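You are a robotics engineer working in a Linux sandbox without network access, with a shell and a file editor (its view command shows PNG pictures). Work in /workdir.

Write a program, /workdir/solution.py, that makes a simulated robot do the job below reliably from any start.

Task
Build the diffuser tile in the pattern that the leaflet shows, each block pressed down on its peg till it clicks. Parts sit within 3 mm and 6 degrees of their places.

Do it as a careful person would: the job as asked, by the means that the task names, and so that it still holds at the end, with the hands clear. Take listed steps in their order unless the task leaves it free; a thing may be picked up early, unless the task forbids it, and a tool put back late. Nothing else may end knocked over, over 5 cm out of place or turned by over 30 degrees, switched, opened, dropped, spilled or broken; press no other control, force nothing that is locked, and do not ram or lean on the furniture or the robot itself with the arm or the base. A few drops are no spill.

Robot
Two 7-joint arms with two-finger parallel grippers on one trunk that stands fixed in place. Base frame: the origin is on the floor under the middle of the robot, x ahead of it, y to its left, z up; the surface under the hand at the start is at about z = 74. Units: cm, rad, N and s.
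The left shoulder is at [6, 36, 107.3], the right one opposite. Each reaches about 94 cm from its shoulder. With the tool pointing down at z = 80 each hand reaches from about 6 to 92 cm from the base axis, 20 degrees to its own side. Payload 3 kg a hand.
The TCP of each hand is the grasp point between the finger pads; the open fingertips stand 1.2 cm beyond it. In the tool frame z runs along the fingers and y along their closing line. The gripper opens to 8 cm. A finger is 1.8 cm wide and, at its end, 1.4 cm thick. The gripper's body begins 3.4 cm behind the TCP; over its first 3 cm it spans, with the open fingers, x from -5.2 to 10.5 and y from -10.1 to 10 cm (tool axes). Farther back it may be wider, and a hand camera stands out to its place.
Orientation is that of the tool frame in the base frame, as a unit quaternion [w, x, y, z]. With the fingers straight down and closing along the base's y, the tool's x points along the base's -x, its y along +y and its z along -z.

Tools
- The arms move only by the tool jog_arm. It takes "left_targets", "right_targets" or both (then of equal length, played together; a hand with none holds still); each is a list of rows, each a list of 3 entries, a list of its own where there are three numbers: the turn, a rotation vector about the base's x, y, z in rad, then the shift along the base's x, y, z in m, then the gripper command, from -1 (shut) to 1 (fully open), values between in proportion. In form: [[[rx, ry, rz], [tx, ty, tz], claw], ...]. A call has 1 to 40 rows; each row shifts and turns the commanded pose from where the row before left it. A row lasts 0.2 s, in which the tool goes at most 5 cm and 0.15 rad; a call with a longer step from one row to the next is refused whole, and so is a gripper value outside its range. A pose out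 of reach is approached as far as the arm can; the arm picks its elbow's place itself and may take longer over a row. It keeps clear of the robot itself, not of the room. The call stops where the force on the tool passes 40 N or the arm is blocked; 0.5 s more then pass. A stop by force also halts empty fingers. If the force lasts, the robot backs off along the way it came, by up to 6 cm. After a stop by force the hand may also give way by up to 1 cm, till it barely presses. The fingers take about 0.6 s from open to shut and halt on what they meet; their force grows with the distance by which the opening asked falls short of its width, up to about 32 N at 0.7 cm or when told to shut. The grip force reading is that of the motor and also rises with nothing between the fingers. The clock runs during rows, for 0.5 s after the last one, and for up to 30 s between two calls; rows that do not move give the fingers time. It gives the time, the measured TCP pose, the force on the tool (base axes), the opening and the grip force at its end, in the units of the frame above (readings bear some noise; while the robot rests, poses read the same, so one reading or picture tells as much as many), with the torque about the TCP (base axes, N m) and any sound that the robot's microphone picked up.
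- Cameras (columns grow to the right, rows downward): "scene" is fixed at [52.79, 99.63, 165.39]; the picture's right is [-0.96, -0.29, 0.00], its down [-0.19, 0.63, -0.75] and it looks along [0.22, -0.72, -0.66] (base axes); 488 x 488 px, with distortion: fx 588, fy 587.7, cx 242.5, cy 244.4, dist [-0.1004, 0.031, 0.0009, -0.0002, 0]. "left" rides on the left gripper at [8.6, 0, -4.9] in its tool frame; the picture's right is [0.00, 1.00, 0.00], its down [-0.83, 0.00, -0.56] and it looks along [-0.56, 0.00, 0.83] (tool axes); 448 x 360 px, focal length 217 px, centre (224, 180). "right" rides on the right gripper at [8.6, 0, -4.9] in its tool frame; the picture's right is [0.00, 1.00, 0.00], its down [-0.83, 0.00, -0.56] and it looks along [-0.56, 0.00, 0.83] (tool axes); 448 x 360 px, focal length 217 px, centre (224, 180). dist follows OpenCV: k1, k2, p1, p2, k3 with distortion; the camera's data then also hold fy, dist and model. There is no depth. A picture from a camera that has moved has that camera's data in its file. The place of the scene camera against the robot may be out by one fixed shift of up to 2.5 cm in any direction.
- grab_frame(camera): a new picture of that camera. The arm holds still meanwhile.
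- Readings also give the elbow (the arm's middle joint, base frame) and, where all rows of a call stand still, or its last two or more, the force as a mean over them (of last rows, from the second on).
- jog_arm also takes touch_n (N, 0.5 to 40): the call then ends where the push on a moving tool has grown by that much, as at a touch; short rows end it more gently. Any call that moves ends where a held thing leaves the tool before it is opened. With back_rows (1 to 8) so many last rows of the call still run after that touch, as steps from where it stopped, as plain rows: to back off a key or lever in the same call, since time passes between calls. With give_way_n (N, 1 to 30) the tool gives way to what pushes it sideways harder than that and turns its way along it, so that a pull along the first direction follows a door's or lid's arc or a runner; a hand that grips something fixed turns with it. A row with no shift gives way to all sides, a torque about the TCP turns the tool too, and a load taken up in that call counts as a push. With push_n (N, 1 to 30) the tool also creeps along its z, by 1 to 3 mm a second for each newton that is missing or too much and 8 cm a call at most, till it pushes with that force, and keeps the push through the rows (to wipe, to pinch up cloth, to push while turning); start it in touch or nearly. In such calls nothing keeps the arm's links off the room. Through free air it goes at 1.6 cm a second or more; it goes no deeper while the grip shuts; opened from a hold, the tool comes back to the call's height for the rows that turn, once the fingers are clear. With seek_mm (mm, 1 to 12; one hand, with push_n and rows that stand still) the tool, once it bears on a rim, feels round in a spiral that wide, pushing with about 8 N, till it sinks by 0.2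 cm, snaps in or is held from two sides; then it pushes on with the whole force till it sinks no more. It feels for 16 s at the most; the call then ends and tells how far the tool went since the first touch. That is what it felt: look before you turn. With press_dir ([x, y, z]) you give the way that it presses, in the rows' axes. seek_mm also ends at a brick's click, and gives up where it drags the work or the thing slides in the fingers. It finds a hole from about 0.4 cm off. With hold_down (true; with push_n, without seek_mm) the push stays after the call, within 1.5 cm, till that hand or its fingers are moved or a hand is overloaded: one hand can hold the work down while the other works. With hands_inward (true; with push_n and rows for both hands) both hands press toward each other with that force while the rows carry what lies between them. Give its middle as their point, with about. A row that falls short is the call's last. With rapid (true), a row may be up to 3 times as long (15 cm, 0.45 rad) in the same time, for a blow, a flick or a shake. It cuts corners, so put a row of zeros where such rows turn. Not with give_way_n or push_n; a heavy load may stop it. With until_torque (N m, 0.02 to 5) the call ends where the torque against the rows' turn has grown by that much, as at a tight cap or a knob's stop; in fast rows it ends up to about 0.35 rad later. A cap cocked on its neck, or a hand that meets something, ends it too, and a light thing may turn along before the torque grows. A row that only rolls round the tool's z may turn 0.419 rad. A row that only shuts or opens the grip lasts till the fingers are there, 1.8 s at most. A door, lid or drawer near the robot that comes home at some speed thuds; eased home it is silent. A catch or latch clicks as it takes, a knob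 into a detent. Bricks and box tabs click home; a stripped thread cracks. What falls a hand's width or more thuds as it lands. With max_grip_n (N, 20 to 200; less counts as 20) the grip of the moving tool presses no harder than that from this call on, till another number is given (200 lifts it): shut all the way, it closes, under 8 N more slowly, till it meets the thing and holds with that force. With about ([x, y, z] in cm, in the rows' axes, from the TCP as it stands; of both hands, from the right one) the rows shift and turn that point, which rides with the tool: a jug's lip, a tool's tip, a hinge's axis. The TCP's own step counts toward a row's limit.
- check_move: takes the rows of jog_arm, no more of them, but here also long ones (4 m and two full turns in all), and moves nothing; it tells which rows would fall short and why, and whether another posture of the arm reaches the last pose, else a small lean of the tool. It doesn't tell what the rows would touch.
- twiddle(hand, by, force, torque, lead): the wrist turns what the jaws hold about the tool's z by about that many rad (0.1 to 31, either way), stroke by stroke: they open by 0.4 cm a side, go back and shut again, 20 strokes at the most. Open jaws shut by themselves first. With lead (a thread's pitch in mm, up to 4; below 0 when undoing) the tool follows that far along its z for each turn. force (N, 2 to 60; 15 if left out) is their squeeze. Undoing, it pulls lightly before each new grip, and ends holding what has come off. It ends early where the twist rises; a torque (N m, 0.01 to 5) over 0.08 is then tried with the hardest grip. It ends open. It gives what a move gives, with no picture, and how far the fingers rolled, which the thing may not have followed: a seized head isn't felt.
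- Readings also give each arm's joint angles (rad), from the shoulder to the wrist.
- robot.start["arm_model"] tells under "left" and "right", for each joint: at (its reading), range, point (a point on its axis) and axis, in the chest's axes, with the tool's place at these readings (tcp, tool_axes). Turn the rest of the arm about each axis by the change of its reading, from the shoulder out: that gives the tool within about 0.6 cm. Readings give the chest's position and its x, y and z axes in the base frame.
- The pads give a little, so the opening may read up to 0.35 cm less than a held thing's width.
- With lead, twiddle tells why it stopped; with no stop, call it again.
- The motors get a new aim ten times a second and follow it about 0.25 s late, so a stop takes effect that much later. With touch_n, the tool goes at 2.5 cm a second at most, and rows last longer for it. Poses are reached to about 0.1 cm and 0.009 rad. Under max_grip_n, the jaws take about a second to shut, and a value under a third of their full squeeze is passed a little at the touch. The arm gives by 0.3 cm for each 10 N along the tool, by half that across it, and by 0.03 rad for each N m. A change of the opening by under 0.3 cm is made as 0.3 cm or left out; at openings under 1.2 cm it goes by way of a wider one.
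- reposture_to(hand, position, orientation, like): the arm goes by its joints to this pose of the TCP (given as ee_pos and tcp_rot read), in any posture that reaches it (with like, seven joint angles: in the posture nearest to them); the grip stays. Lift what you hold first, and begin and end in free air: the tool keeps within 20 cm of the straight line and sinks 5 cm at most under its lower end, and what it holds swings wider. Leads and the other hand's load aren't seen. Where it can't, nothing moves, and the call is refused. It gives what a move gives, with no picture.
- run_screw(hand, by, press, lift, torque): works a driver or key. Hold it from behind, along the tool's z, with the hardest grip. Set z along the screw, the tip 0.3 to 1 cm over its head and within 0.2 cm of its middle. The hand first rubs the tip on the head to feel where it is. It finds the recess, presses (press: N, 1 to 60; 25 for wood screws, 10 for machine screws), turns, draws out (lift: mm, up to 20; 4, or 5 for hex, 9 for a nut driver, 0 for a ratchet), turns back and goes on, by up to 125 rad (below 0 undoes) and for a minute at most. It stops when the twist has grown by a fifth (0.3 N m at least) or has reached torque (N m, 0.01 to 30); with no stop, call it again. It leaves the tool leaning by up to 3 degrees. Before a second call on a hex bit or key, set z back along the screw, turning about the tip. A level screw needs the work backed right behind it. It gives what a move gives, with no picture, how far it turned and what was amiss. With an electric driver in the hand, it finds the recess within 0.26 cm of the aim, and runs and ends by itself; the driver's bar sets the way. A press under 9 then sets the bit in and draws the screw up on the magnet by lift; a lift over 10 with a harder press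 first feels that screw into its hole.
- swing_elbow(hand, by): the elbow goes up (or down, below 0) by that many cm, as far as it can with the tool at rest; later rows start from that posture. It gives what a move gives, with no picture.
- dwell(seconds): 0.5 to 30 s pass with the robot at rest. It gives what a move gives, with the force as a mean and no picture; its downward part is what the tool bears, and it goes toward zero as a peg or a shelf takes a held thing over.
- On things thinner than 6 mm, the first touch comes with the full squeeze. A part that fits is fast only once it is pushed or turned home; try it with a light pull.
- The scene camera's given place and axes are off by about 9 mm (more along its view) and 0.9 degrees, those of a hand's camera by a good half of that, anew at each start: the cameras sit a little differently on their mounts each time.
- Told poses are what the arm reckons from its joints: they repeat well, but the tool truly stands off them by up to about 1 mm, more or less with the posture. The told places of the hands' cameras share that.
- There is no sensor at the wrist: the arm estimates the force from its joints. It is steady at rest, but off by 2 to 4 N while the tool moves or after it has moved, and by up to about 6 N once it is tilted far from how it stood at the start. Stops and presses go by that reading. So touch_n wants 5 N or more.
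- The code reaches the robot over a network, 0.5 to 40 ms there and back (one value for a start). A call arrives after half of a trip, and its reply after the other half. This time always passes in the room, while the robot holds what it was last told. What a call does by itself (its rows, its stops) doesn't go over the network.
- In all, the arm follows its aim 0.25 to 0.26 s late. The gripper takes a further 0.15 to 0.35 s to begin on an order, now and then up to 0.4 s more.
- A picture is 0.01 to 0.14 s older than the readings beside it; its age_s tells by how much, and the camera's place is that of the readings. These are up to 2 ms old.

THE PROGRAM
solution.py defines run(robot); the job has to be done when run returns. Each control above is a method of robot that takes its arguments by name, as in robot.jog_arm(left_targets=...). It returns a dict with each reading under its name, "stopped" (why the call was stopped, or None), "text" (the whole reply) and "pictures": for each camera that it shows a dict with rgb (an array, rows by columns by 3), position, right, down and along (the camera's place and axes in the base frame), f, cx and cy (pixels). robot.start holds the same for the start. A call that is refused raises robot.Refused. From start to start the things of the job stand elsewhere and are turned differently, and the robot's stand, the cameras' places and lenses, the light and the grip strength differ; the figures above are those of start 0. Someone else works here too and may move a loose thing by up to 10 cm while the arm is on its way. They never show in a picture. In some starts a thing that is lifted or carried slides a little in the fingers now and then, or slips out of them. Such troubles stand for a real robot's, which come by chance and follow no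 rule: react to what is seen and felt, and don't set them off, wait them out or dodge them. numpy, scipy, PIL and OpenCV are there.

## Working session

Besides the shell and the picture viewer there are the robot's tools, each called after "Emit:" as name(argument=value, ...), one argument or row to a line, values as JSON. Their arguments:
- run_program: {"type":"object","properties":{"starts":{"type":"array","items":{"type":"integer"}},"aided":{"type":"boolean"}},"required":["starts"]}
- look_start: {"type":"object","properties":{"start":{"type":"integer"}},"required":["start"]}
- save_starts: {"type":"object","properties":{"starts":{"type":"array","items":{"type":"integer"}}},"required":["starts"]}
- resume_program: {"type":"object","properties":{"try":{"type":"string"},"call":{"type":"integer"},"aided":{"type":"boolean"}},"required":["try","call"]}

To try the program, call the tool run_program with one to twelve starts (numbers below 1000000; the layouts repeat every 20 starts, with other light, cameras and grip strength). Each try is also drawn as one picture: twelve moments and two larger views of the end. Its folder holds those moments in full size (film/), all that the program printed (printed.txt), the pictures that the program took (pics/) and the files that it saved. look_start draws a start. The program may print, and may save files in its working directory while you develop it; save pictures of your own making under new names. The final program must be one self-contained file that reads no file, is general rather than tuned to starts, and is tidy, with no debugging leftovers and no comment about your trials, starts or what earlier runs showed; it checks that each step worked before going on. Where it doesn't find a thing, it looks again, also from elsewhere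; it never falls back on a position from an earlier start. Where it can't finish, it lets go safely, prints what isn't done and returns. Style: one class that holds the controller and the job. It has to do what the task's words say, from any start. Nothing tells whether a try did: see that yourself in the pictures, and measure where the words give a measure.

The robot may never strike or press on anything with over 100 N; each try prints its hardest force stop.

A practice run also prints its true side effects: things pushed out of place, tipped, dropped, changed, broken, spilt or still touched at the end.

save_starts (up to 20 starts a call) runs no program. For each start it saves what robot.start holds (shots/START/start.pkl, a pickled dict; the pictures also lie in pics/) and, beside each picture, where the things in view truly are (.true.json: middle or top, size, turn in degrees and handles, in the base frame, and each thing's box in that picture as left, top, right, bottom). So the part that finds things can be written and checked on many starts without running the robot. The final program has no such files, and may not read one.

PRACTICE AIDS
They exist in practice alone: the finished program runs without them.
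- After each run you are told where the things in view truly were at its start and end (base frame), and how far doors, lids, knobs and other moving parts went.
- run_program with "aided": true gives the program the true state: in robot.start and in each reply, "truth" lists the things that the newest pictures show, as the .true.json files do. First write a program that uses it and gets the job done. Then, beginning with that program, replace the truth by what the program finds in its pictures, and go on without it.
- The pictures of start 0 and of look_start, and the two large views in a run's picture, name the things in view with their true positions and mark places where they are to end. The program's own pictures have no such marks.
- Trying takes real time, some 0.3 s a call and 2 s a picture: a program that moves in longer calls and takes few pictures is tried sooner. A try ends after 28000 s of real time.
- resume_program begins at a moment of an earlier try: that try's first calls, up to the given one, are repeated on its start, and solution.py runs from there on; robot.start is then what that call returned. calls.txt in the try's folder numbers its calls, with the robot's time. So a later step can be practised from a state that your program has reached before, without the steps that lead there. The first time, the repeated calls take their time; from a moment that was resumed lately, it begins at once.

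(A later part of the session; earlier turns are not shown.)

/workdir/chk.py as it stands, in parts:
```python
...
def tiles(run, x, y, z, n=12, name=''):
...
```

View /workdir/v/h90all.png

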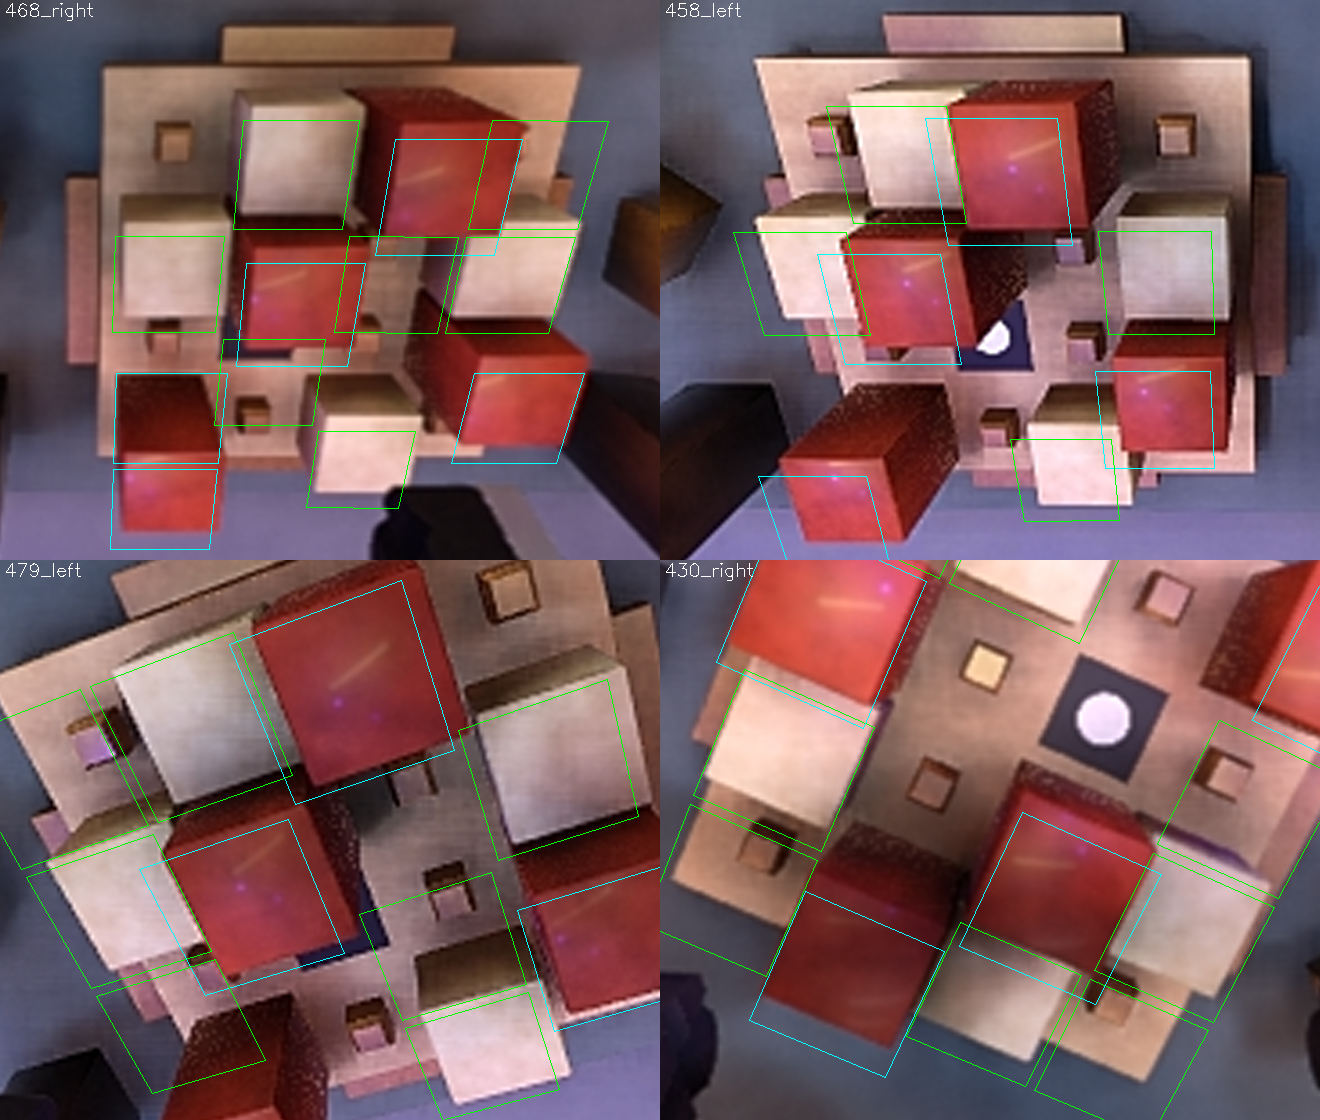

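Emit:
run_program(
  starts=[94,95,96,97,98,99,100,101,102,103,104,105],
  aided=false,
)

```text
start 94: the program ran to its end; ended at 1054 s after 576 calls; force stops 0; side effects: none; picture: runs/027_start94/film.png
truly, at the start (base frame, cm): tall walnut block middle [82.5, 26.5, 81.1], turned -97.0 degrees; tall walnut block middle [82.5, -4.5, 81.1], turned -90.0 degrees; tall walnut block middle [82.5, 33.8, 81.1], turned -92.0 degrees; long oak block middle [82.5, -11.8, 79.8], turned -95.0 degrees; long oak block middle [73.5, 26.5, 79.8], turned -86.0 degrees; long oak block middle [73.5, -4.5, 79.8], turned -89.0 degrees; long oak block middle [73.5, 33.8, 79.8], turned -85.0 degrees; medium cedar block middle [73.5, -11.8, 78.6], turned -87.0 degrees; medium cedar block middle [73.5, 41.0, 78.6], turned -97.0 degrees; medium cedar block middle [73.5, -19.0, 78.6], turned -89.0 degrees; medium cedar block middle [64.5, 26.5, 78.6], turned -93.0 degrees; short birch block middle [64.5, -4.5, 77.3], turned -98.0 degrees; short birch block middle [64.5, 33.8, 77.3], turned -95.0 degrees; short birch block middle [64.5, -11.8, 77.3], turned -94.0 degrees; short birch block middle [64.5, 41.0, 77.3], turned -91.0 degrees; red patch plug middle [80.2, 51.4, 74.7], turned -180.0 degrees
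truly, at the end (base frame, cm): tall walnut block middle [72.8, 13.2, 82.9], turned 0.0 degrees; tall walnut block middle [77.2, 4.6, 82.9], turned -90.0 degrees; tall walnut block middle [81.4, 17.5, 82.9], turned -90.0 degrees; long oak block middle [68.6, 4.5, 81.7], turned -90.0 degrees; long oak block middle [77.1, 13.2, 81.7], turned -180.0 degrees; long oak block middle [81.4, 8.9, 81.7], turned -180.0 degrees; long oak block middle [68.5, 17.4, 81.7], turned -90.0 degrees; medium cedar block middle [72.8, 8.9, 80.4], turned 0.0 degrees; medium cedar block middle [77.1, 17.5, 80.4], turned -180.0 degrees; medium cedar block middle [68.5, 13.1, 80.4], turned -90.0 degrees; medium cedar block middle [81.5, 4.6, 80.4], turned 180.0 degrees; short birch block middle [68.5, 8.8, 79.2], turned -89.0 degrees; short birch block middle [81.4, 13.2, 79.2], turned -90.0 degrees; short birch block middle [72.9, 4.6, 79.2], turned -179.0 degrees; short birch block middle [72.8, 17.5, 79.2], turned 180.0 degrees; reel deck rewind button middle [54.0, 77.5, 89.4], slid to -0.0 (shut 0.0, open 0.2)
truly, parts that move: reel deck speed knob turns from 0 (shut) to 60 (open) degrees: 0 at the start, 0 to 0 on the way, 0 at the end; reel deck rewind button slides from 0 (shut) to 2 (open) mm: -0 at the start, -0 to -0 on the way, -0 at the end
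Trouble: a block slipped out of the fingers
Trouble: a block slipped out of the fingers
Trouble: a block slipped out of the fingers
Trouble: a block slipped out of the fingers
The tile is built.

start 95: the program ran to its end; ended at 598 s after 335 calls; force stops 0; side effects: none; picture: runs/027_start95/film.png
truly, at the start (base frame, cm): tall walnut block middle [82.5, 26.5, 81.1], turned -97.0 degrees; tall walnut block middle [82.5, -4.5, 81.1], turned -90.0 degrees; tall walnut block middle [82.5, 33.8, 81.1], turned -92.0 degrees; long oak block middle [82.5, -11.8, 79.8], turned -95.0 degrees; long oak block middle [73.5, 26.5, 79.8], turned -86.0 degrees; long oak block middle [73.5, -4.5, 79.8], turned -89.0 degrees; long oak block middle [73.5, 33.8, 79.8], turned -85.0 degrees; medium cedar block middle [73.5, -11.8, 78.6], turned -87.0 degrees; medium cedar block middle [73.5, 41.0, 78.6], turned -97.0 degrees; medium cedar block middle [73.5, -19.0, 78.6], turned -89.0 degrees; medium cedar block middle [64.5, 26.5, 78.6], turned -93.0 degrees; short birch block middle [64.5, -4.5, 77.3], turned -98.0 degrees; short birch block middle [64.5, 33.8, 77.3], turned -95.0 degrees; short birch block middle [64.5, -11.8, 77.3], turned -94.0 degrees; short birch block middle [64.5, 41.0, 77.3], turned -91.0 degrees; diffuser back plate middle [75.0, 11.0, 77.2], turned -90.0 degrees
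truly, at the end (base frame, cm): tall walnut block middle [72.8, 13.2, 82.9], turned 0.0 degrees; tall walnut block middle [77.1, 4.6, 82.9], turned -90.0 degrees; tall walnut block middle [81.4, 17.5, 82.9], turned -90.0 degrees; long oak block middle [68.5, 4.6, 81.7], turned -90.0 degrees; long oak block middle [77.1, 13.2, 81.7], turned -179.0 degrees; long oak block middle [81.4, 8.9, 81.7], turned -90.0 degrees; long oak block middle [68.5, 17.5, 81.7], turned -180.0 degrees; medium cedar block middle [72.8, 8.9, 80.4], turned 0.0 degrees; medium cedar block middle [77.1, 17.5, 80.4], turned 0.0 degrees; medium cedar block middle [68.5, 13.2, 80.4], turned -90.0 degrees; medium cedar block middle [81.4, 4.6, 80.4], turned -180.0 degrees; short birch block middle [68.5, 8.9, 79.2], turned -90.0 degrees; short birch block middle [81.4, 13.2, 79.2], turned -90.0 degrees; short birch block middle [72.8, 4.6, 79.2], turned 180.0 degrees; short birch block middle [72.8, 17.5, 79.2], turned 180.0 degrees
The tile is built.

start 96: the program ran to its end; ended at 630 s after 348 calls; force stops 0; side effects: none; picture: runs/027_start96/film.png
truly, at the start (base frame, cm): tall walnut block middle [82.5, 26.5, 81.1], turned -97.0 degrees; tall walnut block middle [82.5, -4.5, 81.1], turned -90.0 degrees; tall walnut block middle [82.5, 33.8, 81.1], turned -92.0 degrees; long oak block middle [82.5, -11.8, 79.8], turned -95.0 degrees; long oak block middle [73.5, 26.5, 79.8], turned -86.0 degrees; long oak block middle [73.5, -4.5, 79.8], turned -89.0 degrees; long oak block middle [73.5, 33.8, 79.8], turned -85.0 degrees; medium cedar block middle [73.5, -11.8, 78.6], turned -87.0 degrees; medium cedar block middle [73.5, 41.0, 78.6], turned -97.0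 degrees; medium cedar block middle [73.5, -19.0, 78.6], turned -89.0 degrees; medium cedar block middle [64.5, 26.5, 78.6], turned -93.0 degrees; short birch block middle [64.5, -4.5, 77.3], turned -98.0 degrees; short birch block middle [64.5, 33.8, 77.3], turned -95.0 degrees; short birch block middle [64.5, -11.8, 77.3], turned -94.0 degrees; short birch block middle [64.5, 41.0, 77.3], turned -91.0 degrees; blue patch plug middle [80.2, -29.4, 74.7], turned 0.0 degrees
truly, at the end (base frame, cm): tall walnut block middle [72.8, 13.1, 82.9], turned 0.0 degrees; tall walnut block middle [77.1, 4.5, 82.9], turned -91.0 degrees; tall walnut block middle [81.4, 17.4, 82.9], turned -90.0 degrees; long oak block middle [68.5, 4.5, 81.7], turned -90.0 degrees; long oak block middle [77.1, 13.1, 81.7], turned 180.0 degrees; long oak block middle [81.4, 8.8, 81.7], turned -90.0 degrees; long oak block middle [68.5, 17.4, 81.7], turned 180.0 degrees; medium cedar block middle [72.8, 8.8, 80.4], turned 0.0 degrees; medium cedar block middle [77.1, 17.4, 80.4], turned -1.0 degrees; medium cedar block middle [68.5, 13.1, 80.4], turned -91.0 degrees; medium cedar block middle [81.4, 4.5, 80.4], turned 180.0 degrees; short birch block middle [68.5, 8.8, 79.2], turned -90.0 degrees; short birch block middle [81.4, 13.1, 79.2], turned -90.0 degrees; short birch block middle [72.8, 4.5, 79.2], turned 180.0 degrees; short birch block middle [72.8, 17.4, 79.2], turned 180.0 degrees
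The tile is built.

start 97: the program ran to its end; ended at 1127 s after 613 calls; force stops 0; side effects: none; picture: runs/027_start97/film.png
truly, at the start (base frame, cm): tall walnut block middle [82.5, 26.5, 81.1], turned -97.0 degrees; tall walnut block middle [82.5, -4.5, 81.1], turned -90.0 degrees; tall walnut block middle [82.5, 33.8, 81.1], turned -92.0 degrees; long oak block middle [82.5, -11.8, 79.8], turned -95.0 degrees; long oak block middle [73.5, 26.5, 79.8], turned -86.0 degrees; long oak block middle [73.5, -4.5, 79.8], turned -89.0 degrees; long oak block middle [73.5, 33.8, 79.8], turned -85.0 degrees; medium cedar block middle [73.5, -11.8, 78.6], turned -87.0 degrees; medium cedar block middle [73.5, 41.0, 78.6], turned -97.0 degrees; medium cedar block middle [73.5, -19.0, 78.6], turned -89.0 degrees; medium cedar block middle [64.5, 26.5, 78.6], turned -93.0 degrees; short birch block middle [64.5, -4.5, 77.3], turned -98.0 degrees; short birch block middle [64.5, 33.8, 77.3], turned -95.0 degrees; short birch block middle [64.5, -11.8, 77.3], turned -94.0 degrees; short birch block middle [64.5, 41.0, 77.3], turned -91.0 degrees; blue patch plug middle [80.2, -29.4, 74.7], turned 0.0 degrees
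truly, at the end (base frame, cm): tall walnut block middle [72.8, 13.1, 82.9], turned 0.0 degrees; tall walnut block middle [77.1, 4.5, 82.9], turned -91.0 degrees; tall walnut block middle [81.4, 17.4, 82.9], turned -90.0 degrees; long oak block middle [68.5, 4.5, 81.7], turned -90.0 degrees; long oak block middle [68.5, 17.4, 81.7], turned 180.0 degrees; long oak block middle [81.4, 8.8, 81.7], turned -91.0 degrees; long oak block middle [77.1, 13.1, 81.7], turned -90.0 degrees; medium cedar block middle [72.8, 8.8, 80.4], turned 0.0 degrees; medium cedar block middle [77.1, 17.4, 80.4], turned 0.0 degrees; medium cedar block middle [68.5, 13.1, 80.4], turned -91.0 degrees; medium cedar block middle [81.4, 4.5, 80.4], turned 179.0 degrees; short birch block middle [68.5, 8.8, 79.2], turned -90.0 degrees; short birch block middle [81.4, 13.1, 79.2], turned -90.0 degrees; short birch block middle [72.8, 4.5, 79.2], turned 180.0 degrees; short birch block middle [72.8, 17.4, 79.2], turned -180.0 degrees; reel deck rewind button middle [54.0, 77.5, 89.4], slid to -0.0 (shut 0.0, open 0.2)
truly, parts that move: reel deck rewind button slides from 0 (shut) to 2 (open) mm: -0 at the start, -0 to -0 on the way, -0 at the end
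Trouble: a block slipped out of the fingers
Trouble: a block slipped out of the fingers
Trouble: a block slipped out of the fingers
Trouble: a block slipped out of the fingers
The tile is built.

start 98: the program ran to its end; ended at 731 s after 406 calls; force stops 0; side effects: none; picture: runs/027_start98/film.png
truly, at the start (base frame, cm): tall walnut block middle [82.5, 26.5, 81.1], turned -97.0 degrees; tall walnut block middle [82.5, -4.5, 81.1], turned -90.0 degrees; tall walnut block middle [82.5, 33.8, 81.1], turned -92.0 degrees; long oak block middle [82.5, -11.8, 79.8], turned -95.0 degrees; long oak block middle [73.5, 26.5, 79.8], turned -86.0 degrees; long oak block middle [73.5, -4.5, 79.8], turned -89.0 degrees; long oak block middle [73.5, 33.8, 79.8], turned -85.0 degrees; medium cedar block middle [73.5, -11.8, 78.6], turned -87.0 degrees; medium cedar block middle [73.5, 41.0, 78.6], turned -97.0 degrees; medium cedar block middle [73.5, -19.0, 78.6], turned -89.0 degrees; medium cedar block middle [64.5, 26.5, 78.6], turned -93.0 degrees; short birch block middle [64.5, -4.5, 77.3], turned -98.0 degrees; short birch block middle [64.5, 33.8, 77.3], turned -95.0 degrees; short birch block middle [64.5, -11.8, 77.3], turned -94.0 degrees; short birch block middle [64.5, 41.0, 77.3], turned -91.0 degrees; red patch plug middle [80.2, 51.4, 74.7], turned 180.0 degrees
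truly, at the end (base frame, cm): tall walnut block middle [72.8, 13.1, 82.9], turned 0.0 degrees; tall walnut block middle [77.1, 4.5, 82.9], turned -90.0 degrees; tall walnut block middle [81.4, 17.4, 82.9], turned -90.0 degrees; long oak block middle [68.5, 4.5, 81.7], turned -89.0 degrees; long oak block middle [77.1, 13.1, 81.7], turned -89.0 degrees; long oak block middle [81.4, 8.8, 81.7], turned -90.0 degrees; long oak block middle [68.5, 17.4, 81.7], turned 180.0 degrees; medium cedar block middle [72.8, 8.8, 80.4], turned 0.0 degrees; medium cedar block middle [77.1, 17.4, 80.4], turned 0.0 degrees; medium cedar block middle [68.5, 13.1, 80.4], turned -90.0 degrees; medium cedar block middle [81.4, 4.5, 80.4], turned -180.0 degrees; short birch block middle [68.5, 8.8, 79.2], turned -90.0 degrees; short birch block middle [81.4, 13.1, 79.2], turned -90.0 degrees; short birch block middle [72.8, 4.5, 79.2], turned -179.0 degrees; short birch block middle [72.8, 17.4, 79.2], turned 180.0 degrees
Trouble: the birch block is no longer where it was
The tile is built.

start 99: the program ran to its end; ended at 808 s after 459 calls; force stops 0; side effects: none; picture: runs/027_start99/film.png
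truly, at the start (base frame, cm): tall walnut block middle [82.5, 26.5, 81.1], turned -97.0 degrees; tall walnut block middle [82.5, -4.5, 81.1], turned -90.0 degrees; tall walnut block middle [82.5, 33.8, 81.1], turned -92.0 degrees; long oak block middle [82.5, -11.8, 79.8], turned -95.0 degrees; long oak block middle [73.5, 26.5, 79.8], turned -86.0 degrees; long oak block middle [73.5, -4.5, 79.8], turned -89.0 degrees; long oak block middle [73.5, 33.8, 79.8], turned -85.0 degrees; medium cedar block middle [73.5, -11.8, 78.6], turned -87.0 degrees; medium cedar block middle [73.5, 41.0, 78.6], turned -97.0 degrees; medium cedar block middle [73.5, -19.0, 78.6], turned -89.0 degrees; medium cedar block middle [64.5, 26.5, 78.6], turned -93.0 degrees; short birch block middle [64.5, -4.5, 77.3], turned -98.0 degrees; short birch block middle [64.5, 33.8, 77.3], turned -95.0 degrees; short birch block middle [64.5, -11.8, 77.3], turned -94.0 degrees; short birch block middle [64.5, 41.0, 77.3], turned -91.0 degrees; diffuser board middle [72.0, 11.0, 75.3], turned -90.0 degrees
truly, at the end (base frame, cm): tall walnut block middle [72.9, 13.1, 82.9], turned -1.0 degrees; tall walnut block middle [77.1, 4.5, 82.9], turned -91.0 degrees; tall walnut block middle [81.5, 17.4, 82.9], turned -91.0 degrees; long oak block middle [68.5, 4.6, 81.7], turned -90.0 degrees; long oak block middle [77.2, 13.1, 81.7], turned -90.0 degrees; long oak block middle [81.4, 8.8, 81.7], turned -91.0 degrees; long oak block middle [68.6, 17.5, 81.7], turned 179.0 degrees; medium cedar block middle [72.8, 8.8, 80.4], turned 0.0 degrees; medium cedar block middle [77.2, 17.4, 80.4], turned -1.0 degrees; medium cedar block middle [68.6, 13.2, 80.4], turned -90.0 degrees; medium cedar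 block middle [81.4, 4.5, 80.4], turned 180.0 degrees; short birch block middle [68.5, 8.9, 79.2], turned -90.0 degrees; short birch block middle [81.5, 13.1, 79.2], turned 90.0 degrees; short birch block middle [72.8, 4.5, 79.2], turned 180.0 degrees; short birch block middle [72.9, 17.4, 79.2], turned 180.0 degrees
Trouble: a block slipped out of the fingers
Trouble: a block slipped out of the fingers
The tile is built.

start 100: the program ran to its end; ended at 829 s after 446 calls; force stops 0; side effects: none; picture: runs/027_start100/film.png
truly, at the start (base frame, cm): tall walnut block middle [82.5, 26.5, 81.1], turned -97.0 degrees; tall walnut block middle [82.5, -4.5, 81.1], turned -90.0 degrees; tall walnut block middle [82.5, 33.8, 81.1], turned -92.0 degrees; long oak block middle [82.5, -11.8, 79.8], turned -95.0 degrees; long oak block middle [73.5, 26.5, 79.8], turned -86.0 degrees; long oak block middle [73.5, -4.5, 79.8], turned -89.0 degrees; long oak block middle [73.5, 33.8, 79.8], turned -85.0 degrees; medium cedar block middle [73.5, -11.8, 78.6], turned -87.0 degrees; medium cedar block middle [73.5, 41.0, 78.6], turned -97.0 degrees; medium cedar block middle [73.5, -19.0, 78.6], turned -89.0 degrees; medium cedar block middle [64.5, 26.5, 78.6], turned -93.0 degrees; short birch block middle [64.5, -4.5, 77.3], turned -98.0 degrees; short birch block middle [64.5, 33.8, 77.3], turned -95.0 degrees; short birch block middle [64.5, -11.8, 77.3], turned -94.0 degrees; short birch block middle [64.5, 41.0, 77.3], turned -91.0 degrees; diffuser board middle [72.0, 11.0, 75.3], turned -90.0 degrees
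truly, at the end (base frame, cm): tall walnut block middle [72.8, 13.2, 82.9], turned 0.0 degrees; tall walnut block middle [77.1, 4.6, 82.9], turned -90.0 degrees; tall walnut block middle [81.4, 17.5, 82.9], turned -90.0 degrees; long oak block middle [68.5, 4.6, 81.7], turned -90.0 degrees; long oak block middle [77.1, 13.2, 81.7], turned -90.0 degrees; long oak block middle [81.4, 8.9, 81.7], turned -180.0 degrees; long oak block middle [68.5, 17.5, 81.7], turned 180.0 degrees; medium cedar block middle [72.8, 8.9, 80.4], turned 0.0 degrees; medium cedar block middle [77.1, 17.5, 80.4], turned 0.0 degrees; medium cedar block middle [81.4, 4.6, 80.4], turned -90.0 degrees; medium cedar block middle [68.5, 13.2, 80.4], turned -180.0 degrees; short birch block middle [68.5, 8.9, 79.2], turned -90.0 degrees; short birch block middle [81.4, 13.2, 79.2], turned -90.0 degrees; short birch block middle [72.8, 4.6, 79.2], turned -179.0 degrees; short birch block middle [72.8, 17.5, 79.2], turned -180.0 degrees
Trouble: a block slipped out of the fingers
Trouble: a block slipped out of the fingers
The tile is built.

start 101: the program ran to its end; ended at 1030 s after 562 calls; force stops 0; side effects: none; picture: runs/027_start101/film.png
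truly, at the start (base frame, cm): tall walnut block middle [82.5, 26.5, 81.1], turned -97.0 degrees; tall walnut block middle [82.5, -4.5, 81.1], turned -90.0 degrees; tall walnut block middle [82.5, 33.8, 81.1], turned -92.0 degrees; long oak block middle [82.5, -11.8, 79.8], turned -95.0 degrees; long oak block middle [73.5, 26.5, 79.8], turned -86.0 degrees; long oak block middle [73.5, -4.5, 79.8], turned -89.0 degrees; long oak block middle [73.5, 33.8, 79.8], turned -85.0 degrees; medium cedar block middle [73.5, -11.8, 78.6], turned -87.0 degrees; medium cedar block middle [73.5, 41.0, 78.6], turned -97.0 degrees; medium cedar block middle [73.5, -19.0, 78.6], turned -89.0 degrees; medium cedar block middle [64.5, 26.5, 78.6], turned -93.0 degrees; short birch block middle [64.5, -4.5, 77.3], turned -98.0 degrees; short birch block middle [64.5, 33.8, 77.3], turned -95.0 degrees; short birch block middle [64.5, -11.8, 77.3], turned -94.0 degrees; short birch block middle [64.5, 41.0, 77.3], turned -91.0 degrees; diffuser board middle [72.0, 11.0, 75.3], turned -90.0 degrees
truly, at the end (base frame, cm): tall walnut block middle [72.8, 13.2, 82.9], turned 0.0 degrees; tall walnut block middle [77.1, 4.6, 82.9], turned -90.0 degrees; tall walnut block middle [81.4, 17.5, 82.9], turned 0.0 degrees; long oak block middle [68.5, 4.6, 81.7], turned -90.0 degrees; long oak block middle [77.1, 13.2, 81.7], turned -179.0 degrees; long oak block middle [81.4, 8.9, 81.7], turned -90.0 degrees; long oak block middle [68.5, 17.5, 81.7], turned -180.0 degrees; medium cedar block middle [81.4, 4.6, 80.4], turned -180.0 degrees; medium cedar block middle [77.1, 17.5, 80.4], turned 0.0 degrees; medium cedar block middle [68.5, 13.2, 80.4], turned -90.0 degrees; medium cedar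 block middle [72.8, 8.9, 80.4], turned -90.0 degrees; short birch block middle [68.5, 8.9, 79.2], turned -90.0 degrees; short birch block middle [81.4, 13.2, 79.2], turned -90.0 degrees; short birch block middle [72.8, 4.6, 79.2], turned -180.0 degrees; short birch block middle [72.8, 17.5, 79.2], turned -180.0 degrees
Trouble: a block slipped out of the fingers
Trouble: a block slipped out of the fingers
Trouble: a block slipped out of the fingers
The tile is built.

start 102: the program ran to its end; ended at 835 s after 461 calls; force stops 0; side effects: none; picture: runs/027_start102/film.png
truly, at the start (base frame, cm): tall walnut block middle [82.5, 26.5, 81.1], turned -97.0 degrees; tall walnut block middle [82.5, -4.5, 81.1], turned -90.0 degrees; tall walnut block middle [82.5, 33.8, 81.1], turned -92.0 degrees; long oak block middle [82.5, -11.8, 79.8], turned -95.0 degrees; long oak block middle [73.5, 26.5, 79.8], turned -86.0 degrees; long oak block middle [73.5, -4.5, 79.8], turned -89.0 degrees; long oak block middle [73.5, 33.8, 79.8], turned -85.0 degrees; medium cedar block middle [73.5, -11.8, 78.6], turned -87.0 degrees; medium cedar block middle [73.5, 41.0, 78.6], turned -97.0 degrees; medium cedar block middle [73.5, -19.0, 78.6], turned -89.0 degrees; medium cedar block middle [64.5, 26.5, 78.6], turned -93.0 degrees; short birch block middle [64.5, -4.5, 77.3], turned -98.0 degrees; short birch block middle [64.5, 33.8, 77.3], turned -95.0 degrees; short birch block middle [64.5, -11.8, 77.3], turned -94.0 degrees; short birch block middle [64.5, 41.0, 77.3], turned -91.0 degrees; blue patch plug middle [80.2, -29.4, 74.7], turned 0.0 degrees
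truly, at the end (base frame, cm): tall walnut block middle [72.8, 13.2, 82.9], turned 0.0 degrees; tall walnut block middle [77.1, 4.6, 82.9], turned -90.0 degrees; tall walnut block middle [81.4, 17.5, 82.9], turned -90.0 degrees; long oak block middle [68.5, 4.6, 81.7], turned -90.0 degrees; long oak block middle [77.1, 13.2, 81.7], turned -180.0 degrees; long oak block middle [81.4, 8.9, 81.7], turned -179.0 degrees; long oak block middle [68.5, 17.5, 81.7], turned -180.0 degrees; medium cedar block middle [72.8, 8.9, 80.4], turned 0.0 degrees; medium cedar block middle [77.1, 17.5, 80.4], turned 0.0 degrees; medium cedar block middle [68.5, 13.2, 80.4], turned -90.0 degrees; medium cedar block middle [81.4, 4.6, 80.4], turned 91.0 degrees; short birch block middle [68.5, 8.9, 79.2], turned -90.0 degrees; short birch block middle [81.4, 13.2, 79.2], turned -90.0 degrees; short birch block middle [72.8, 4.6, 79.2], turned -179.0 degrees; short birch block middle [72.8, 17.5, 79.2], turned 180.0 degrees; reel deck rewind button middle [54.0, 77.5, 89.4], slid to -0.0 (shut 0.0, open 0.2)
truly, parts that move: reel deck rewind button slides from 0 (shut) to 2 (open) mm: -0 at the start, -0 to -0 on the way, -0 at the end
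Trouble: a block slipped out of the fingers
Trouble: a block slipped out of the fingers
The tile is built.

start 103: the program ran to its end; ended at 656 s after 364 calls; force stops 0; side effects: none; picture: runs/027_start103/film.png
truly, at the start (base frame, cm): tall walnut block middle [82.5, 26.5, 81.1], turned -97.0 degrees; tall walnut block middle [82.5, -4.5, 81.1], turned -90.0 degrees; tall walnut block middle [82.5, 33.8, 81.1], turned -92.0 degrees; long oak block middle [82.5, -11.8, 79.8], turned -95.0 degrees; long oak block middle [73.5, 26.5, 79.8], turned -86.0 degrees; long oak block middle [73.5, -4.5, 79.8], turned -89.0 degrees; long oak block middle [73.5, 33.8, 79.8], turned -85.0 degrees; medium cedar block middle [73.5, -11.8, 78.6], turned -87.0 degrees; medium cedar block middle [73.5, 41.0, 78.6], turned -97.0 degrees; medium cedar block middle [73.5, -19.0, 78.6], turned -89.0 degrees; medium cedar block middle [64.5, 26.5, 78.6], turned -93.0 degrees; short birch block middle [64.5, -4.5, 77.3], turned -98.0 degrees; short birch block middle [64.5, 33.8, 77.3], turned -95.0 degrees; short birch block middle [64.5, -11.8, 77.3], turned -94.0 degrees; short birch block middle [64.5, 41.0, 77.3], turned -91.0 degrees; diffuser board middle [72.0, 11.0, 75.3], turned -90.0 degrees
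truly, at the end (base frame, cm): tall walnut block middle [72.9, 13.1, 82.9], turned 0.0 degrees; tall walnut block middle [77.2, 4.5, 82.9], turned -89.0 degrees; tall walnut block middle [81.5, 17.4, 82.9], turned -90.0 degrees; long oak block middle [68.6, 4.5, 81.7], turned -90.0 degrees; long oak block middle [77.2, 13.1, 81.7], turned -180.0 degrees; long oak block middle [81.5, 8.8, 81.7], turned -180.0 degrees; long oak block middle [68.6, 17.4, 81.7], turned -180.0 degrees; medium cedar block middle [72.9, 8.8, 80.4], turned 1.0 degrees; medium cedar block middle [77.2, 17.4, 80.4], turned 0.0 degrees; medium cedar block middle [68.6, 13.1, 80.4], turned -90.0 degrees; medium cedar block middle [81.5, 4.5, 80.4], turned -180.0 degrees; short birch block middle [68.6, 8.8, 79.2], turned -89.0 degrees; short birch block middle [81.5, 13.1, 79.2], turned -90.0 degrees; short birch block middle [72.9, 4.5, 79.2], turned -180.0 degrees; short birch block middle [72.9, 17.4, 79.2], turned -180.0 degrees; reel deck rewind button middle [54.0, 77.5, 89.4], slid to -0.0 (shut 0.0, open 0.2)
truly, parts that move: reel deck stop button slides from 0 (shut) to 2 (open) mm: -0 at the start, -0 to -0 on the way, -0 at the end; reel deck rewind button slides from 0 (shut) to 2 (open) mm: -0 at the start, -0 to -0 on the way, -0 at the end
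The tile is built.

start 104: the program ran to its end; ended at 619 s after 347 calls; force stops 0; side effects: none; picture: runs/027_start104/film.png
truly, at the start (base frame, cm): tall walnut block middle [82.5, 26.5, 81.1], turned -97.0 degrees; tall walnut block middle [82.5, -4.5, 81.1], turned -90.0 degrees; tall walnut block middle [82.5, 33.8, 81.1], turned -92.0 degrees; long oak block middle [82.5, -11.8, 79.8], turned -95.0 degrees; long oak block middle [73.5, 26.5, 79.8], turned -86.0 degrees; long oak block middle [73.5, -4.5, 79.8], turned -89.0 degrees; long oak block middle [73.5, 33.8, 79.8], turned -85.0 degrees; medium cedar block middle [73.5, -11.8, 78.6], turned -87.0 degrees; medium cedar block middle [73.5, 41.0, 78.6], turned -97.0 degrees; medium cedar block middle [73.5, -19.0, 78.6], turned -89.0 degrees; medium cedar block middle [64.5, 26.5, 78.6], turned -93.0 degrees; short birch block middle [64.5, -4.5, 77.3], turned -98.0 degrees; short birch block middle [64.5, 33.8, 77.3], turned -95.0 degrees; short birch block middle [64.5, -11.8, 77.3], turned -94.0 degrees; short birch block middle [64.5, 41.0, 77.3], turned -91.0 degrees; blue patch plug middle [80.2, -29.4, 74.7], turned 0.0 degrees
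truly, at the end (base frame, cm): tall walnut block middle [72.8, 13.2, 82.9], turned 0.0 degrees; tall walnut block middle [77.1, 4.5, 82.9], turned -90.0 degrees; tall walnut block middle [81.4, 17.4, 82.9], turned -90.0 degrees; long oak block middle [68.5, 4.6, 81.7], turned -90.0 degrees; long oak block middle [77.1, 13.1, 81.7], turned 180.0 degrees; long oak block middle [81.4, 8.8, 81.7], turned -90.0 degrees; long oak block middle [68.6, 17.5, 81.7], turned 180.0 degrees; medium cedar block middle [72.8, 8.9, 80.4], turned 0.0 degrees; medium cedar block middle [77.1, 17.4, 80.4], turned 0.0 degrees; medium cedar block middle [68.5, 13.2, 80.4], turned -91.0 degrees; medium cedar block middle [81.4, 4.5, 80.4], turned 179.0 degrees; short birch block middle [81.4, 13.1, 79.2], turned -91.0 degrees; short birch block middle [72.8, 4.6, 79.2], turned -180.0 degrees; short birch block middle [72.9, 17.5, 79.2], turned 180.0 degrees; reel deck rewind button middle [54.0, 77.5, 89.4], slid to -0.0 (shut 0.0, open 0.2); reel deck speed knob middle [29.5, 77.5, 90.0], turned to 0.0 degrees (shut 0.0, open 60.0)
truly, parts that move: reel deck rewind button slides from 0 (shut) to 2 (open) mm: -0 at the start, -0 to -0 on the way, -0 at the end; reel deck speed knob turns from 0 (shut) to 60 (open) degrees: 0 at the start, 0 to 0 on the way, 0 at the end
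The tile is built.

start 105: the program ran to its end; ended at 853 s after 461 calls; force stops 0; side effects: none; picture: runs/027_start105/film.png
truly, at the start (base frame, cm): tall walnut block middle [82.5, 26.5, 81.1], turned -97.0 degrees; tall walnut block middle [82.5, -4.5, 81.1], turned -90.0 degrees; tall walnut block middle [82.5, 33.8, 81.1], turned -92.0 degrees; long oak block middle [82.5, -11.8, 79.8], turned -95.0 degrees; long oak block middle [73.5, 26.5, 79.8], turned -86.0 degrees; long oak block middle [73.5, -4.5, 79.8], turned -89.0 degrees; long oak block middle [73.5, 33.8, 79.8], turned -85.0 degrees; medium cedar block middle [73.5, -11.8, 78.6], turned -87.0 degrees; medium cedar block middle [73.5, 41.0, 78.6], turned -97.0 degrees; medium cedar block middle [73.5, -19.0, 78.6], turned -89.0 degrees; medium cedar block middle [64.5, 26.5, 78.6], turned -93.0 degrees; short birch block middle [64.5, -4.5, 77.3], turned -98.0 degrees; short birch block middle [64.5, 33.8, 77.3], turned -95.0 degrees; short birch block middle [64.5, -11.8, 77.3], turned -94.0 degrees; short birch block middle [64.5, 41.0, 77.3], turned -91.0 degrees; diffuser board middle [72.0, 11.0, 75.3], turned -90.0 degrees
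truly, at the end (base frame, cm): tall walnut block middle [72.8, 13.2, 82.9], turned 0.0 degrees; tall walnut block middle [77.1, 4.6, 82.9], turned -90.0 degrees; tall walnut block middle [81.4, 17.5, 82.9], turned 90.0 degrees; long oak block middle [68.5, 4.6, 81.7], turned -91.0 degrees; long oak block middle [77.1, 13.2, 81.7], turned 180.0 degrees; long oak block middle [81.4, 8.9, 81.7], turned -90.0 degrees; long oak block middle [68.5, 17.5, 81.7], turned -90.0 degrees; medium cedar block middle [72.8, 8.9, 80.4], turned 0.0 degrees; medium cedar block middle [77.1, 17.5, 80.4], turned -1.0 degrees; medium cedar block middle [68.5, 13.2, 80.4], turned -90.0 degrees; medium cedar block middle [81.4, 4.6, 80.4], turned 180.0 degrees; short birch block middle [68.5, 8.9, 79.2], turned -89.0 degrees; short birch block middle [81.4, 13.2, 79.2], turned -90.0 degrees; short birch block middle [72.8, 4.6, 79.2], turned 180.0 degrees; short birch block middle [72.8, 17.5, 79.2], turned -180.0 degrees; reel deck rewind button middle [54.0, 77.5, 89.4], slid to -0.0 (shut 0.0, open 0.2)
truly, parts that move: reel deck rewind button slides from 0 (shut) to 2 (open) mm: -0 at the start, -0 to -0 on the way, -0 at the end
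Trouble: the walnut block did not click home
The tile is built.
```

```bash
cd /workdir && python - <<'EOF'
import chk, cv2, numpy as np
t=chk.tiles('027_start104',68.55,8.85,80.9,18,'104b')
cv2.imwrite('v/h104b.png',np.vstack([np.hstack(t[k:k+6]) for k in range(0,18,6)]))
EOF
sed -n 1540,1802p solution.py; tail -130 runs/027_start105/calls.txt | awk '{printf "%s %s %s | ", $1,$2,$4}'; ls runs/027_start105/pics/*.png | tail -45 | xargs -n1 basename | tr '\n' ' '
```

```text
        self.set_fingers(hand, SHUT)
        self.follow(hand, [self.raised(pose, 1.2)], 2.0, touch_n=8)
        if self.slide(hand, -2 * UP, 0.15, touch_n=6):
            raise self.Trouble(f"the top of the {block.kind} block was not felt")
        self.rest(hand, 4, push_n=6)
        floor = self.pose(hand)[0][2] - FINGER_TIP - LENGTH[block.kind]
        self.slide(hand, 4 * UP)
        self.set_fingers(hand, OPEN)
        if abs(floor - self.floor) > 0.8:
            raise self.Trouble(f"the top of the {block.kind} block was felt at the wrong height")
        self.plate.centre[2] = floor + PLATE_THICK
        self.calibrate(hand, self.circles[hand], height_known=True)
        for block in self.loose:
            if not self.astray(block):
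                block.centre[2] = floor + block.half[2]

    def take(self, move):
        """Looks at the block from close by, grips it and lifts it."""
        block, hand, self.handled_at = move.block, move.hand, move.block.centre
        self.go(hand, self.above(hand, self.pose_for(move.held, block, move.quarter), 4.5))
        self.set_fingers(hand, move.opening)
        view = self.look(hand)
        self.check_block(view, block)
        self.check_others(view)
        pose = self.pose_for(move.held, block, move.quarter)
        if not self.settle(hand, self.backed(pose, np.linalg.norm(self.pose(hand)[0] - pose[0])), np.zeros(3)):
            raise self.Trouble("the hand could not be lined up with a block")
        if not self.lower(hand, pose[0]):
            raise self.Trouble("the hand met something on its way down to a block")
        self.set_fingers(hand, SHUT)
        width, position = self.reading[hand + "_width"], self.pose(hand)[0]
        if width < WIDTH - 0.8 or move.cell and abs(width - WIDTH + 0.03) > 0.25:
            block.doubtful = True
            raise self.Trouble(f"the fingers did not close squarely on the {block.kind} block")
        self.forget(block)
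        self.held[hand] = self.gripped(block, (position, pose[1]), width)
        if not self.slide(hand, self.above(hand, self.pose(hand), 1.5)[0] - position):
            raise self.Trouble(f"the {block.kind} block could not be lifted")

    def let_go(self, hand):
        self.held[hand] = None
        self.set_fingers(hand, self.reading[hand + "_width"] + LITTLE_PLAY)
        self.slide(hand, self.backed(self.pose(hand), 4)[0] - self.pose(hand)[0])

    def set_down(self, hand):
        """Puts the held block down on a free part of the board."""
        for _ in range(3):
            choice = self.placement(hand, self.held[hand]) or self.placement(hand, self.held[hand], margin=1)
            if choice is None:
                break
            self.go(hand, self.above(hand, self.pose_for(self.held[hand], choice.target, choice.quarter), 2))
            self.check_held(self.look(hand))
            goal = self.pose_for(self.held[hand], choice.target, choice.quarter)
            opening = self.width(self.held[hand]) + LITTLE_PLAY
            if self.pose_costs(hand, [goal], opening, self.obstacles(), 6, 1)[0] == np.inf:
                continue
            if not self.settle(hand, self.above(hand, goal, 2), np.zeros(3)):
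                raise self.Trouble("a block could not be brought over a free place")
            if self.lower(hand, goal[0] + 1.2 * UP):
                self.slide(hand, -3 * UP, 0.15, touch_n=6)
            choice.target.doubtful |= self.held[hand].doubtful or abs(self.pose(hand)[0][2] - goal[0][2]) > 0.5
            choice.target.centre[:2] = self.carried(self.held[hand], self.pose(hand)).centre[:2]
            self.loose.append(choice.target)
            self.let_go(hand)
            return
        raise self.Trouble("there is no place to put a block down")

    def mount_block(self, hand, cell):
        """Carries the held block to its cell, sets it on the peg and presses it home; tells whether that worked."""
        for _ in range(4):
            poses = [self.pose_for(self.held[hand], self.seat(cell), quarter) for quarter in range(4)]
            costs = self.pose_costs(hand, poses, RELEASING, self.obstacles(), max(LENGTH[self.pattern[cell]], 5), 1)
            costs += [0.1 * self.yaw_to(hand, pose) for pose in poses]
            if costs.min() == np.inf:
                return False
            self.go(hand, self.above(hand, poses[costs.argmin()], 2))
            view = self.look(hand)
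            if not self.check_held(view):
                return False
            self.refine_plate(view)
            held = self.held[hand]
            goal = self.pose_for(held, self.seat(cell), costs.argmin())
            if self.pose_costs(hand, [goal], RELEASING, self.obstacles(), 5, 1)[0] == np.inf:
                continue
            hole = held.centre - held.rotation[:, 2] * held.half[2]
            if self.settle(hand, self.above(hand, goal, 2, 0.8), hole) and self.push_on(hand, goal):
                home = self.clicked
                self.let_go(hand)
                self.finish(hand, cell, home)
                return True
            self.slide(hand, (self.above(hand, goal, 2)[0][2] - self.pose(hand)[0][2]) * UP)
        return False

    def push_on(self, hand, goal):
        """Lowers the held block and presses it, feeling round first if it stops on the peg; tells whether it is on."""
        def height():
            return self.pose(hand)[0][2] - goal[0][2]

        self.clicked = False
        self.lower(hand, np.append(self.pose(hand)[0][:2], goal[0][2] + 0.35))
        if 0.75 < height() < PEG_HEIGHT + 0.6:
            self.rest(hand, 5, push_n=10, press_dir=[0, 0, -1], seek_mm=4)
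        if not self.clicked and height() <= 0.75:
            self.press(hand, (10, 20))
        return self.clicked or height() < 0.4

    def downward(self, hand):
        """The way to press for a straight push: a little inward, as the arm gives outward under load."""
        way = 0.14 * self.inward(hand, self.pose(hand)[0]) - UP
        return way / np.linalg.norm(way)

    def press(self, hand, forces):
        """Pushes down, harder and harder, till the block clicks."""
        for force in forces:
            self.rest(hand, 5, push_n=force, press_dir=self.downward(hand).tolist())
            if self.clicked:
                break
        return self.clicked

    def tamp(self, hand, cell):
        """With the hand above a block that is on its peg: presses on its top with shut fingers till it clicks."""
        seat = self.seat(cell)
        top = seat.centre + UP * seat.half[2]
        self.set_fingers(hand, SHUT)
        position, rotation = self.pose(hand)
        tip = rotation @ [0.9 * np.sign(-rotation[2, 0]) * (abs(rotation[2, 0]) > 0.05), 0, FINGER_TIP]
        self.slide(hand, np.append((top - tip - position)[:2], 0))
        self.clicked = False
        self.lower(hand, top - tip + 0.3 * UP)
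        if not self.press(hand, (15, 30)):
            self.slide(hand, 1.2 * self.downward(hand), 0.06)
        height = self.pose(hand)[0][2] + tip[2] - top[2]
        self.slide(hand, 5 * UP)
        self.set_fingers(hand, RELEASING)
        if not self.clicked and abs(height) > 0.2:
            raise self.Trouble(f"the {seat.kind} block did not click home")
        return self.clicked

    def finish(self, hand, cell, home):
        """Counts the cell as done, once its block is pressed home."""
        if not (home or self.tamp(hand, cell) or self.tamp(hand, cell)):
            self.silent.add(cell)
        self.seated.add(cell)

    def peg_under(self, block):
        """The cell in which a loose block sits on its own peg, or None."""
        for cell in self.open_cells(block.kind):
            offset = block.centre - self.seat(cell).centre
            if np.linalg.norm(offset[:2]) < 0.5 and abs(offset[2]) < 0.8 and block.rotation[2, 2] > 0.98:
                return cell
        return None

    def press_home(self, block, cell):
        """Presses a block home that has dropped onto its peg."""
        holds = [self.touch(block, angle) for angle in range(-25, 26, 5)]
        table = self.grips(self.seat(cell), holds, SHUT, self.obstacles(block))
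        if not table:
            raise self.Trouble(f"the {block.kind} block on its peg cannot be reached")
        hand, k = min(table, key=lambda way: table[way][0] + holds[way[1]].cost)
        self.go(hand, self.above(hand, self.pose_for(holds[k], self.seat(cell), table[hand, k][1]), 2))
        self.finish(hand, cell, False)
        self.forget(block)

    # ------------------------------------------------------------------ the job

    def calibrate_cameras(self):
        if self.plate is None:
            self.find_plate()
        for hand in self.nearest_first(self.plate.centre):
            if hand not in self.circles:
                self.measure_plate(hand)

    def know_blocks(self):
        """Makes sure that it is known how each loose block lies."""
        if not self.surveyed:
            self.survey()
        for block in [block for block in self.loose if block.doubtful]:
            self.inspect(block)

    def calibrate_height(self, hand):
        self.know_blocks()
        self.feel_height(hand)

    def seat_one(self, kind):
        """Seats one more block, with whatever has to be stood up or moved aside first."""
        for _ in range(10):
            self.know_blocks()
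            for block in self.loose:
                if cell := self.peg_under(block):
                    return self.press_home(block, cell)
            move = self.plan(kind)
            self.take(move)
            if move.cell and self.mount_block(move.hand, move.cell):
                return None
            if move.cell:
                self.failures.append((move.hand, self.pose(move.hand)))
            self.set_down(move.hand)
            self.loose[-1].doubtful |= move.cell is not None
        raise self.Trouble(f"no {kind} block could be brought to its peg")

    def recover(self):
        """Draws the hands back and puts down what they hold; what lies where has to be looked at anew."""
        for hand in HANDS:
            if not self.held[hand] and self.opening[hand] == SHUT and self.reading[hand + "_width"] > 1:
                self.set_fingers(hand, min(self.reading[hand + "_width"] + 1, OPEN))
            pose = self.pose(hand)
            if self.held[hand]:
                self.slide(hand, 3 * UP)
                self.check_held(self.look(hand))
                self.surveyed = True
                self.set_down(hand)
            elif self.plate and pose[0][2] < self.floor + 18:
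                high = self.raised(pose, self.floor + 21 - pose[0][2])
                self.follow(hand, [self.backed(pose, 3), self.within_reach(hand, high, LEAST_SLACK)])
        self.surveyed = False

    def persist(self, step, *arguments, tries=10):
        """Does a step; if it goes wrong, recovers and does it again."""
        trouble = None
        for _ in range(tries):
            try:
                if trouble:
                    self.recover()
                return step(*arguments)
            except (self.Trouble, self.robot.Refused, ValueError) as error:  # the last from a fit that degenerates
                trouble = error
                print("Trouble:", trouble)
                self.failures += [(hand, self.pose(hand)) for hand in HANDS if not self.parked(hand)]
        raise self.Trouble(str(trouble))

    def clear_hands(self):
        """Puts down what is still held, on whatever is below if there is no better place, and parks the hands."""
        for hand in filter(self.held.get, HANDS):
            with contextlib.suppress(self.Trouble):
                self.recover()
            if self.held[hand]:
                self.lower(hand, np.append(self.pose(hand)[0][:2], self.floor))
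                self.let_go(hand)
        self.park(*HANDS)

    def run(self):
        try:
            self.persist(self.calibrate_cameras, tries=3)
            self.persist(self.read_leaflet, tries=2)
            for hand in HANDS:
                self.persist(self.calibrate_height, hand)
            for kind in LENGTH:
                while self.open_cells(kind):
                    self.persist(self.seat_one, kind)
            print("The tile is built.")
            if self.silent:
                print(f"No click was heard from {len(self.silent)} of its blocks.")
        except self.Trouble as trouble:
            left = ", ".join(f"{len(self.open_cells(kind))} {kind}" for kind in LENGTH) if self.pattern else "all"
            print(f"Not done: {trouble}.  Blocks still to be seated: {left}.")
        try:
            self.persist(self.clear_hands, tries=3)
        except self.Trouble as trouble:
            print(f"The hands could not be cleared: {trouble}.")


def run(robot):
    TileBuilder(robot).run()
332 586.4 jog_arm | 333 588.1 jog_arm | 334 588.9 jog_arm | 335 590.2 jog_arm | 336 591.8 jog_arm | 337 593.3 jog_arm | 338 598.1 jog_arm | 339 599.2 jog_arm | 340 600.5 jog_arm | 341 602.1 jog_arm | 342 605.4 jog_arm | 343 606.6 jog_arm | 344 606.6 grab_frame | 345 608.2 jog_arm | 346 608.2 grab_frame | 347 609.9 jog_arm | 348 610.0 grab_frame | 349 611.5 jog_arm | 350 611.5 grab_frame | 351 614.3 jog_arm | 352 617.8 jog_arm | 353 619.0 jog_arm | 354 619.0 grab_frame | 355 620.7 jog_arm | 356 620.7 grab_frame | 357 622.1 jog_arm | 358 622.1 grab_frame | 359 623.8 jog_arm | 360 623.9 grab_frame | 361 627.6 jog_arm | 362 627.7 grab_frame | 363 629.4 jog_arm | 364 629.4 grab_frame | 365 632.5 jog_arm | 366 632.6 grab_frame | 367 637.9 jog_arm | 368 638.0 grab_frame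 | 369 640.5 jog_arm | 370 640.6 grab_frame | 371 643.3 jog_arm | 372 643.4 grab_frame | 373 664.8 jog_arm | 374 668.2 jog_arm | 375 668.2 grab_frame | 376 670.8 jog_arm | 377 670.8 grab_frame | 378 673.0 jog_arm | 379 673.0 grab_frame | 380 675.2 jog_arm | 381 675.2 grab_frame | 382 677.6 jog_arm | 383 677.6 grab_frame | 384 680.4 jog_arm | 385 680.4 grab_frame | 386 691.3 jog_arm | 387 691.4 grab_frame | 388 696.9 jog_arm | 389 696.9 grab_frame | 390 701.0 jog_arm | 391 702.8 reposture_to | 392 703.2 check_move | 393 703.5 check_move | 394 707.5 jog_arm | 395 708.7 jog_arm | 396 708.7 grab_frame | 397 710.1 jog_arm | 398 710.8 jog_arm | 399 713.2 jog_arm | 400 714.9 jog_arm | 401 716.1 jog_arm | 402 716.4 check_move | 403 717.1 check_move | 404 725.6 jog_arm | 405 731.6 jog_arm | 406 731.6 grab_frame | 407 732.7 jog_arm | 408 733.8 jog_arm | 409 737.1 jog_arm | 410 738.6 jog_arm | 411 739.5 jog_arm | 412 747.0 jog_arm | 413 750.2 jog_arm | 414 750.3 grab_frame | 415 752.6 jog_arm | 416 752.7 grab_frame | 417 754.8 jog_arm | 418 754.9 grab_frame | 419 757.0 jog_arm | 420 757.1 grab_frame | 421 759.4 jog_arm | 422 759.5 grab_frame | 423 762.2 jog_arm | 424 762.2 grab_frame | 425 775.8 jog_arm | 426 781.0 reposture_to | 427 785.3 jog_arm | 428 786.3 jog_arm | 429 786.3 grab_frame | 430 787.9 jog_arm | 431 790.5 jog_arm | 432 792.1 jog_arm | 433 793.2 jog_arm | 434 793.7 check_move | 435 798.9 jog_arm | 436 798.9 grab_frame | 437 800.0 jog_arm | 438 804.6 jog_arm | 439 806.1 jog_arm | 440 807.7 jog_arm | 441 810.0 jog_arm | 442 810.9 jog_arm | 443 814.5 jog_arm | 444 818.8 jog_arm | 445 820.0 jog_arm | 446 820.0 grab_frame | 447 822.4 jog_arm | 448 824.7 jog_arm | 449 826.4 jog_arm | 450 827.3 jog_arm | 451 827.4 check_move | 452 831.6 jog_arm | 453 831.6 grab_frame | 454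 832.7 jog_arm | 455 837.6 jog_arm | 456 841.9 jog_arm | 457 843.4 jog_arm | 458 845.0 jog_arm | 459 847.3 jog_arm | 460 848.2 jog_arm | 461 852.6 jog_arm | 281_right.png 289_right.png 300_left.png 307_left.png 317_left.png 324_left.png 335_left.png 342_left.png 358_left.png 364_left.png 370_left.png 390_left.png 392_left.png 394_left.png 396_left.png 400_right.png 402_right.png 404_right.png 406_right.png 408_right.png 410_right.png 413_right.png 415_right.png 417_right.png 419_right.png 423_left.png 425_left.png 427_left.png 429_left.png 431_left.png 433_left.png 435_left.png 437_left.png 445_left.png 455_left.png 464_right.png 466_right.png 468_right.png 470_right.png 472_right.png 474_right.png 479_left.png 487_left.png 497_right.png 505_right.png 
```

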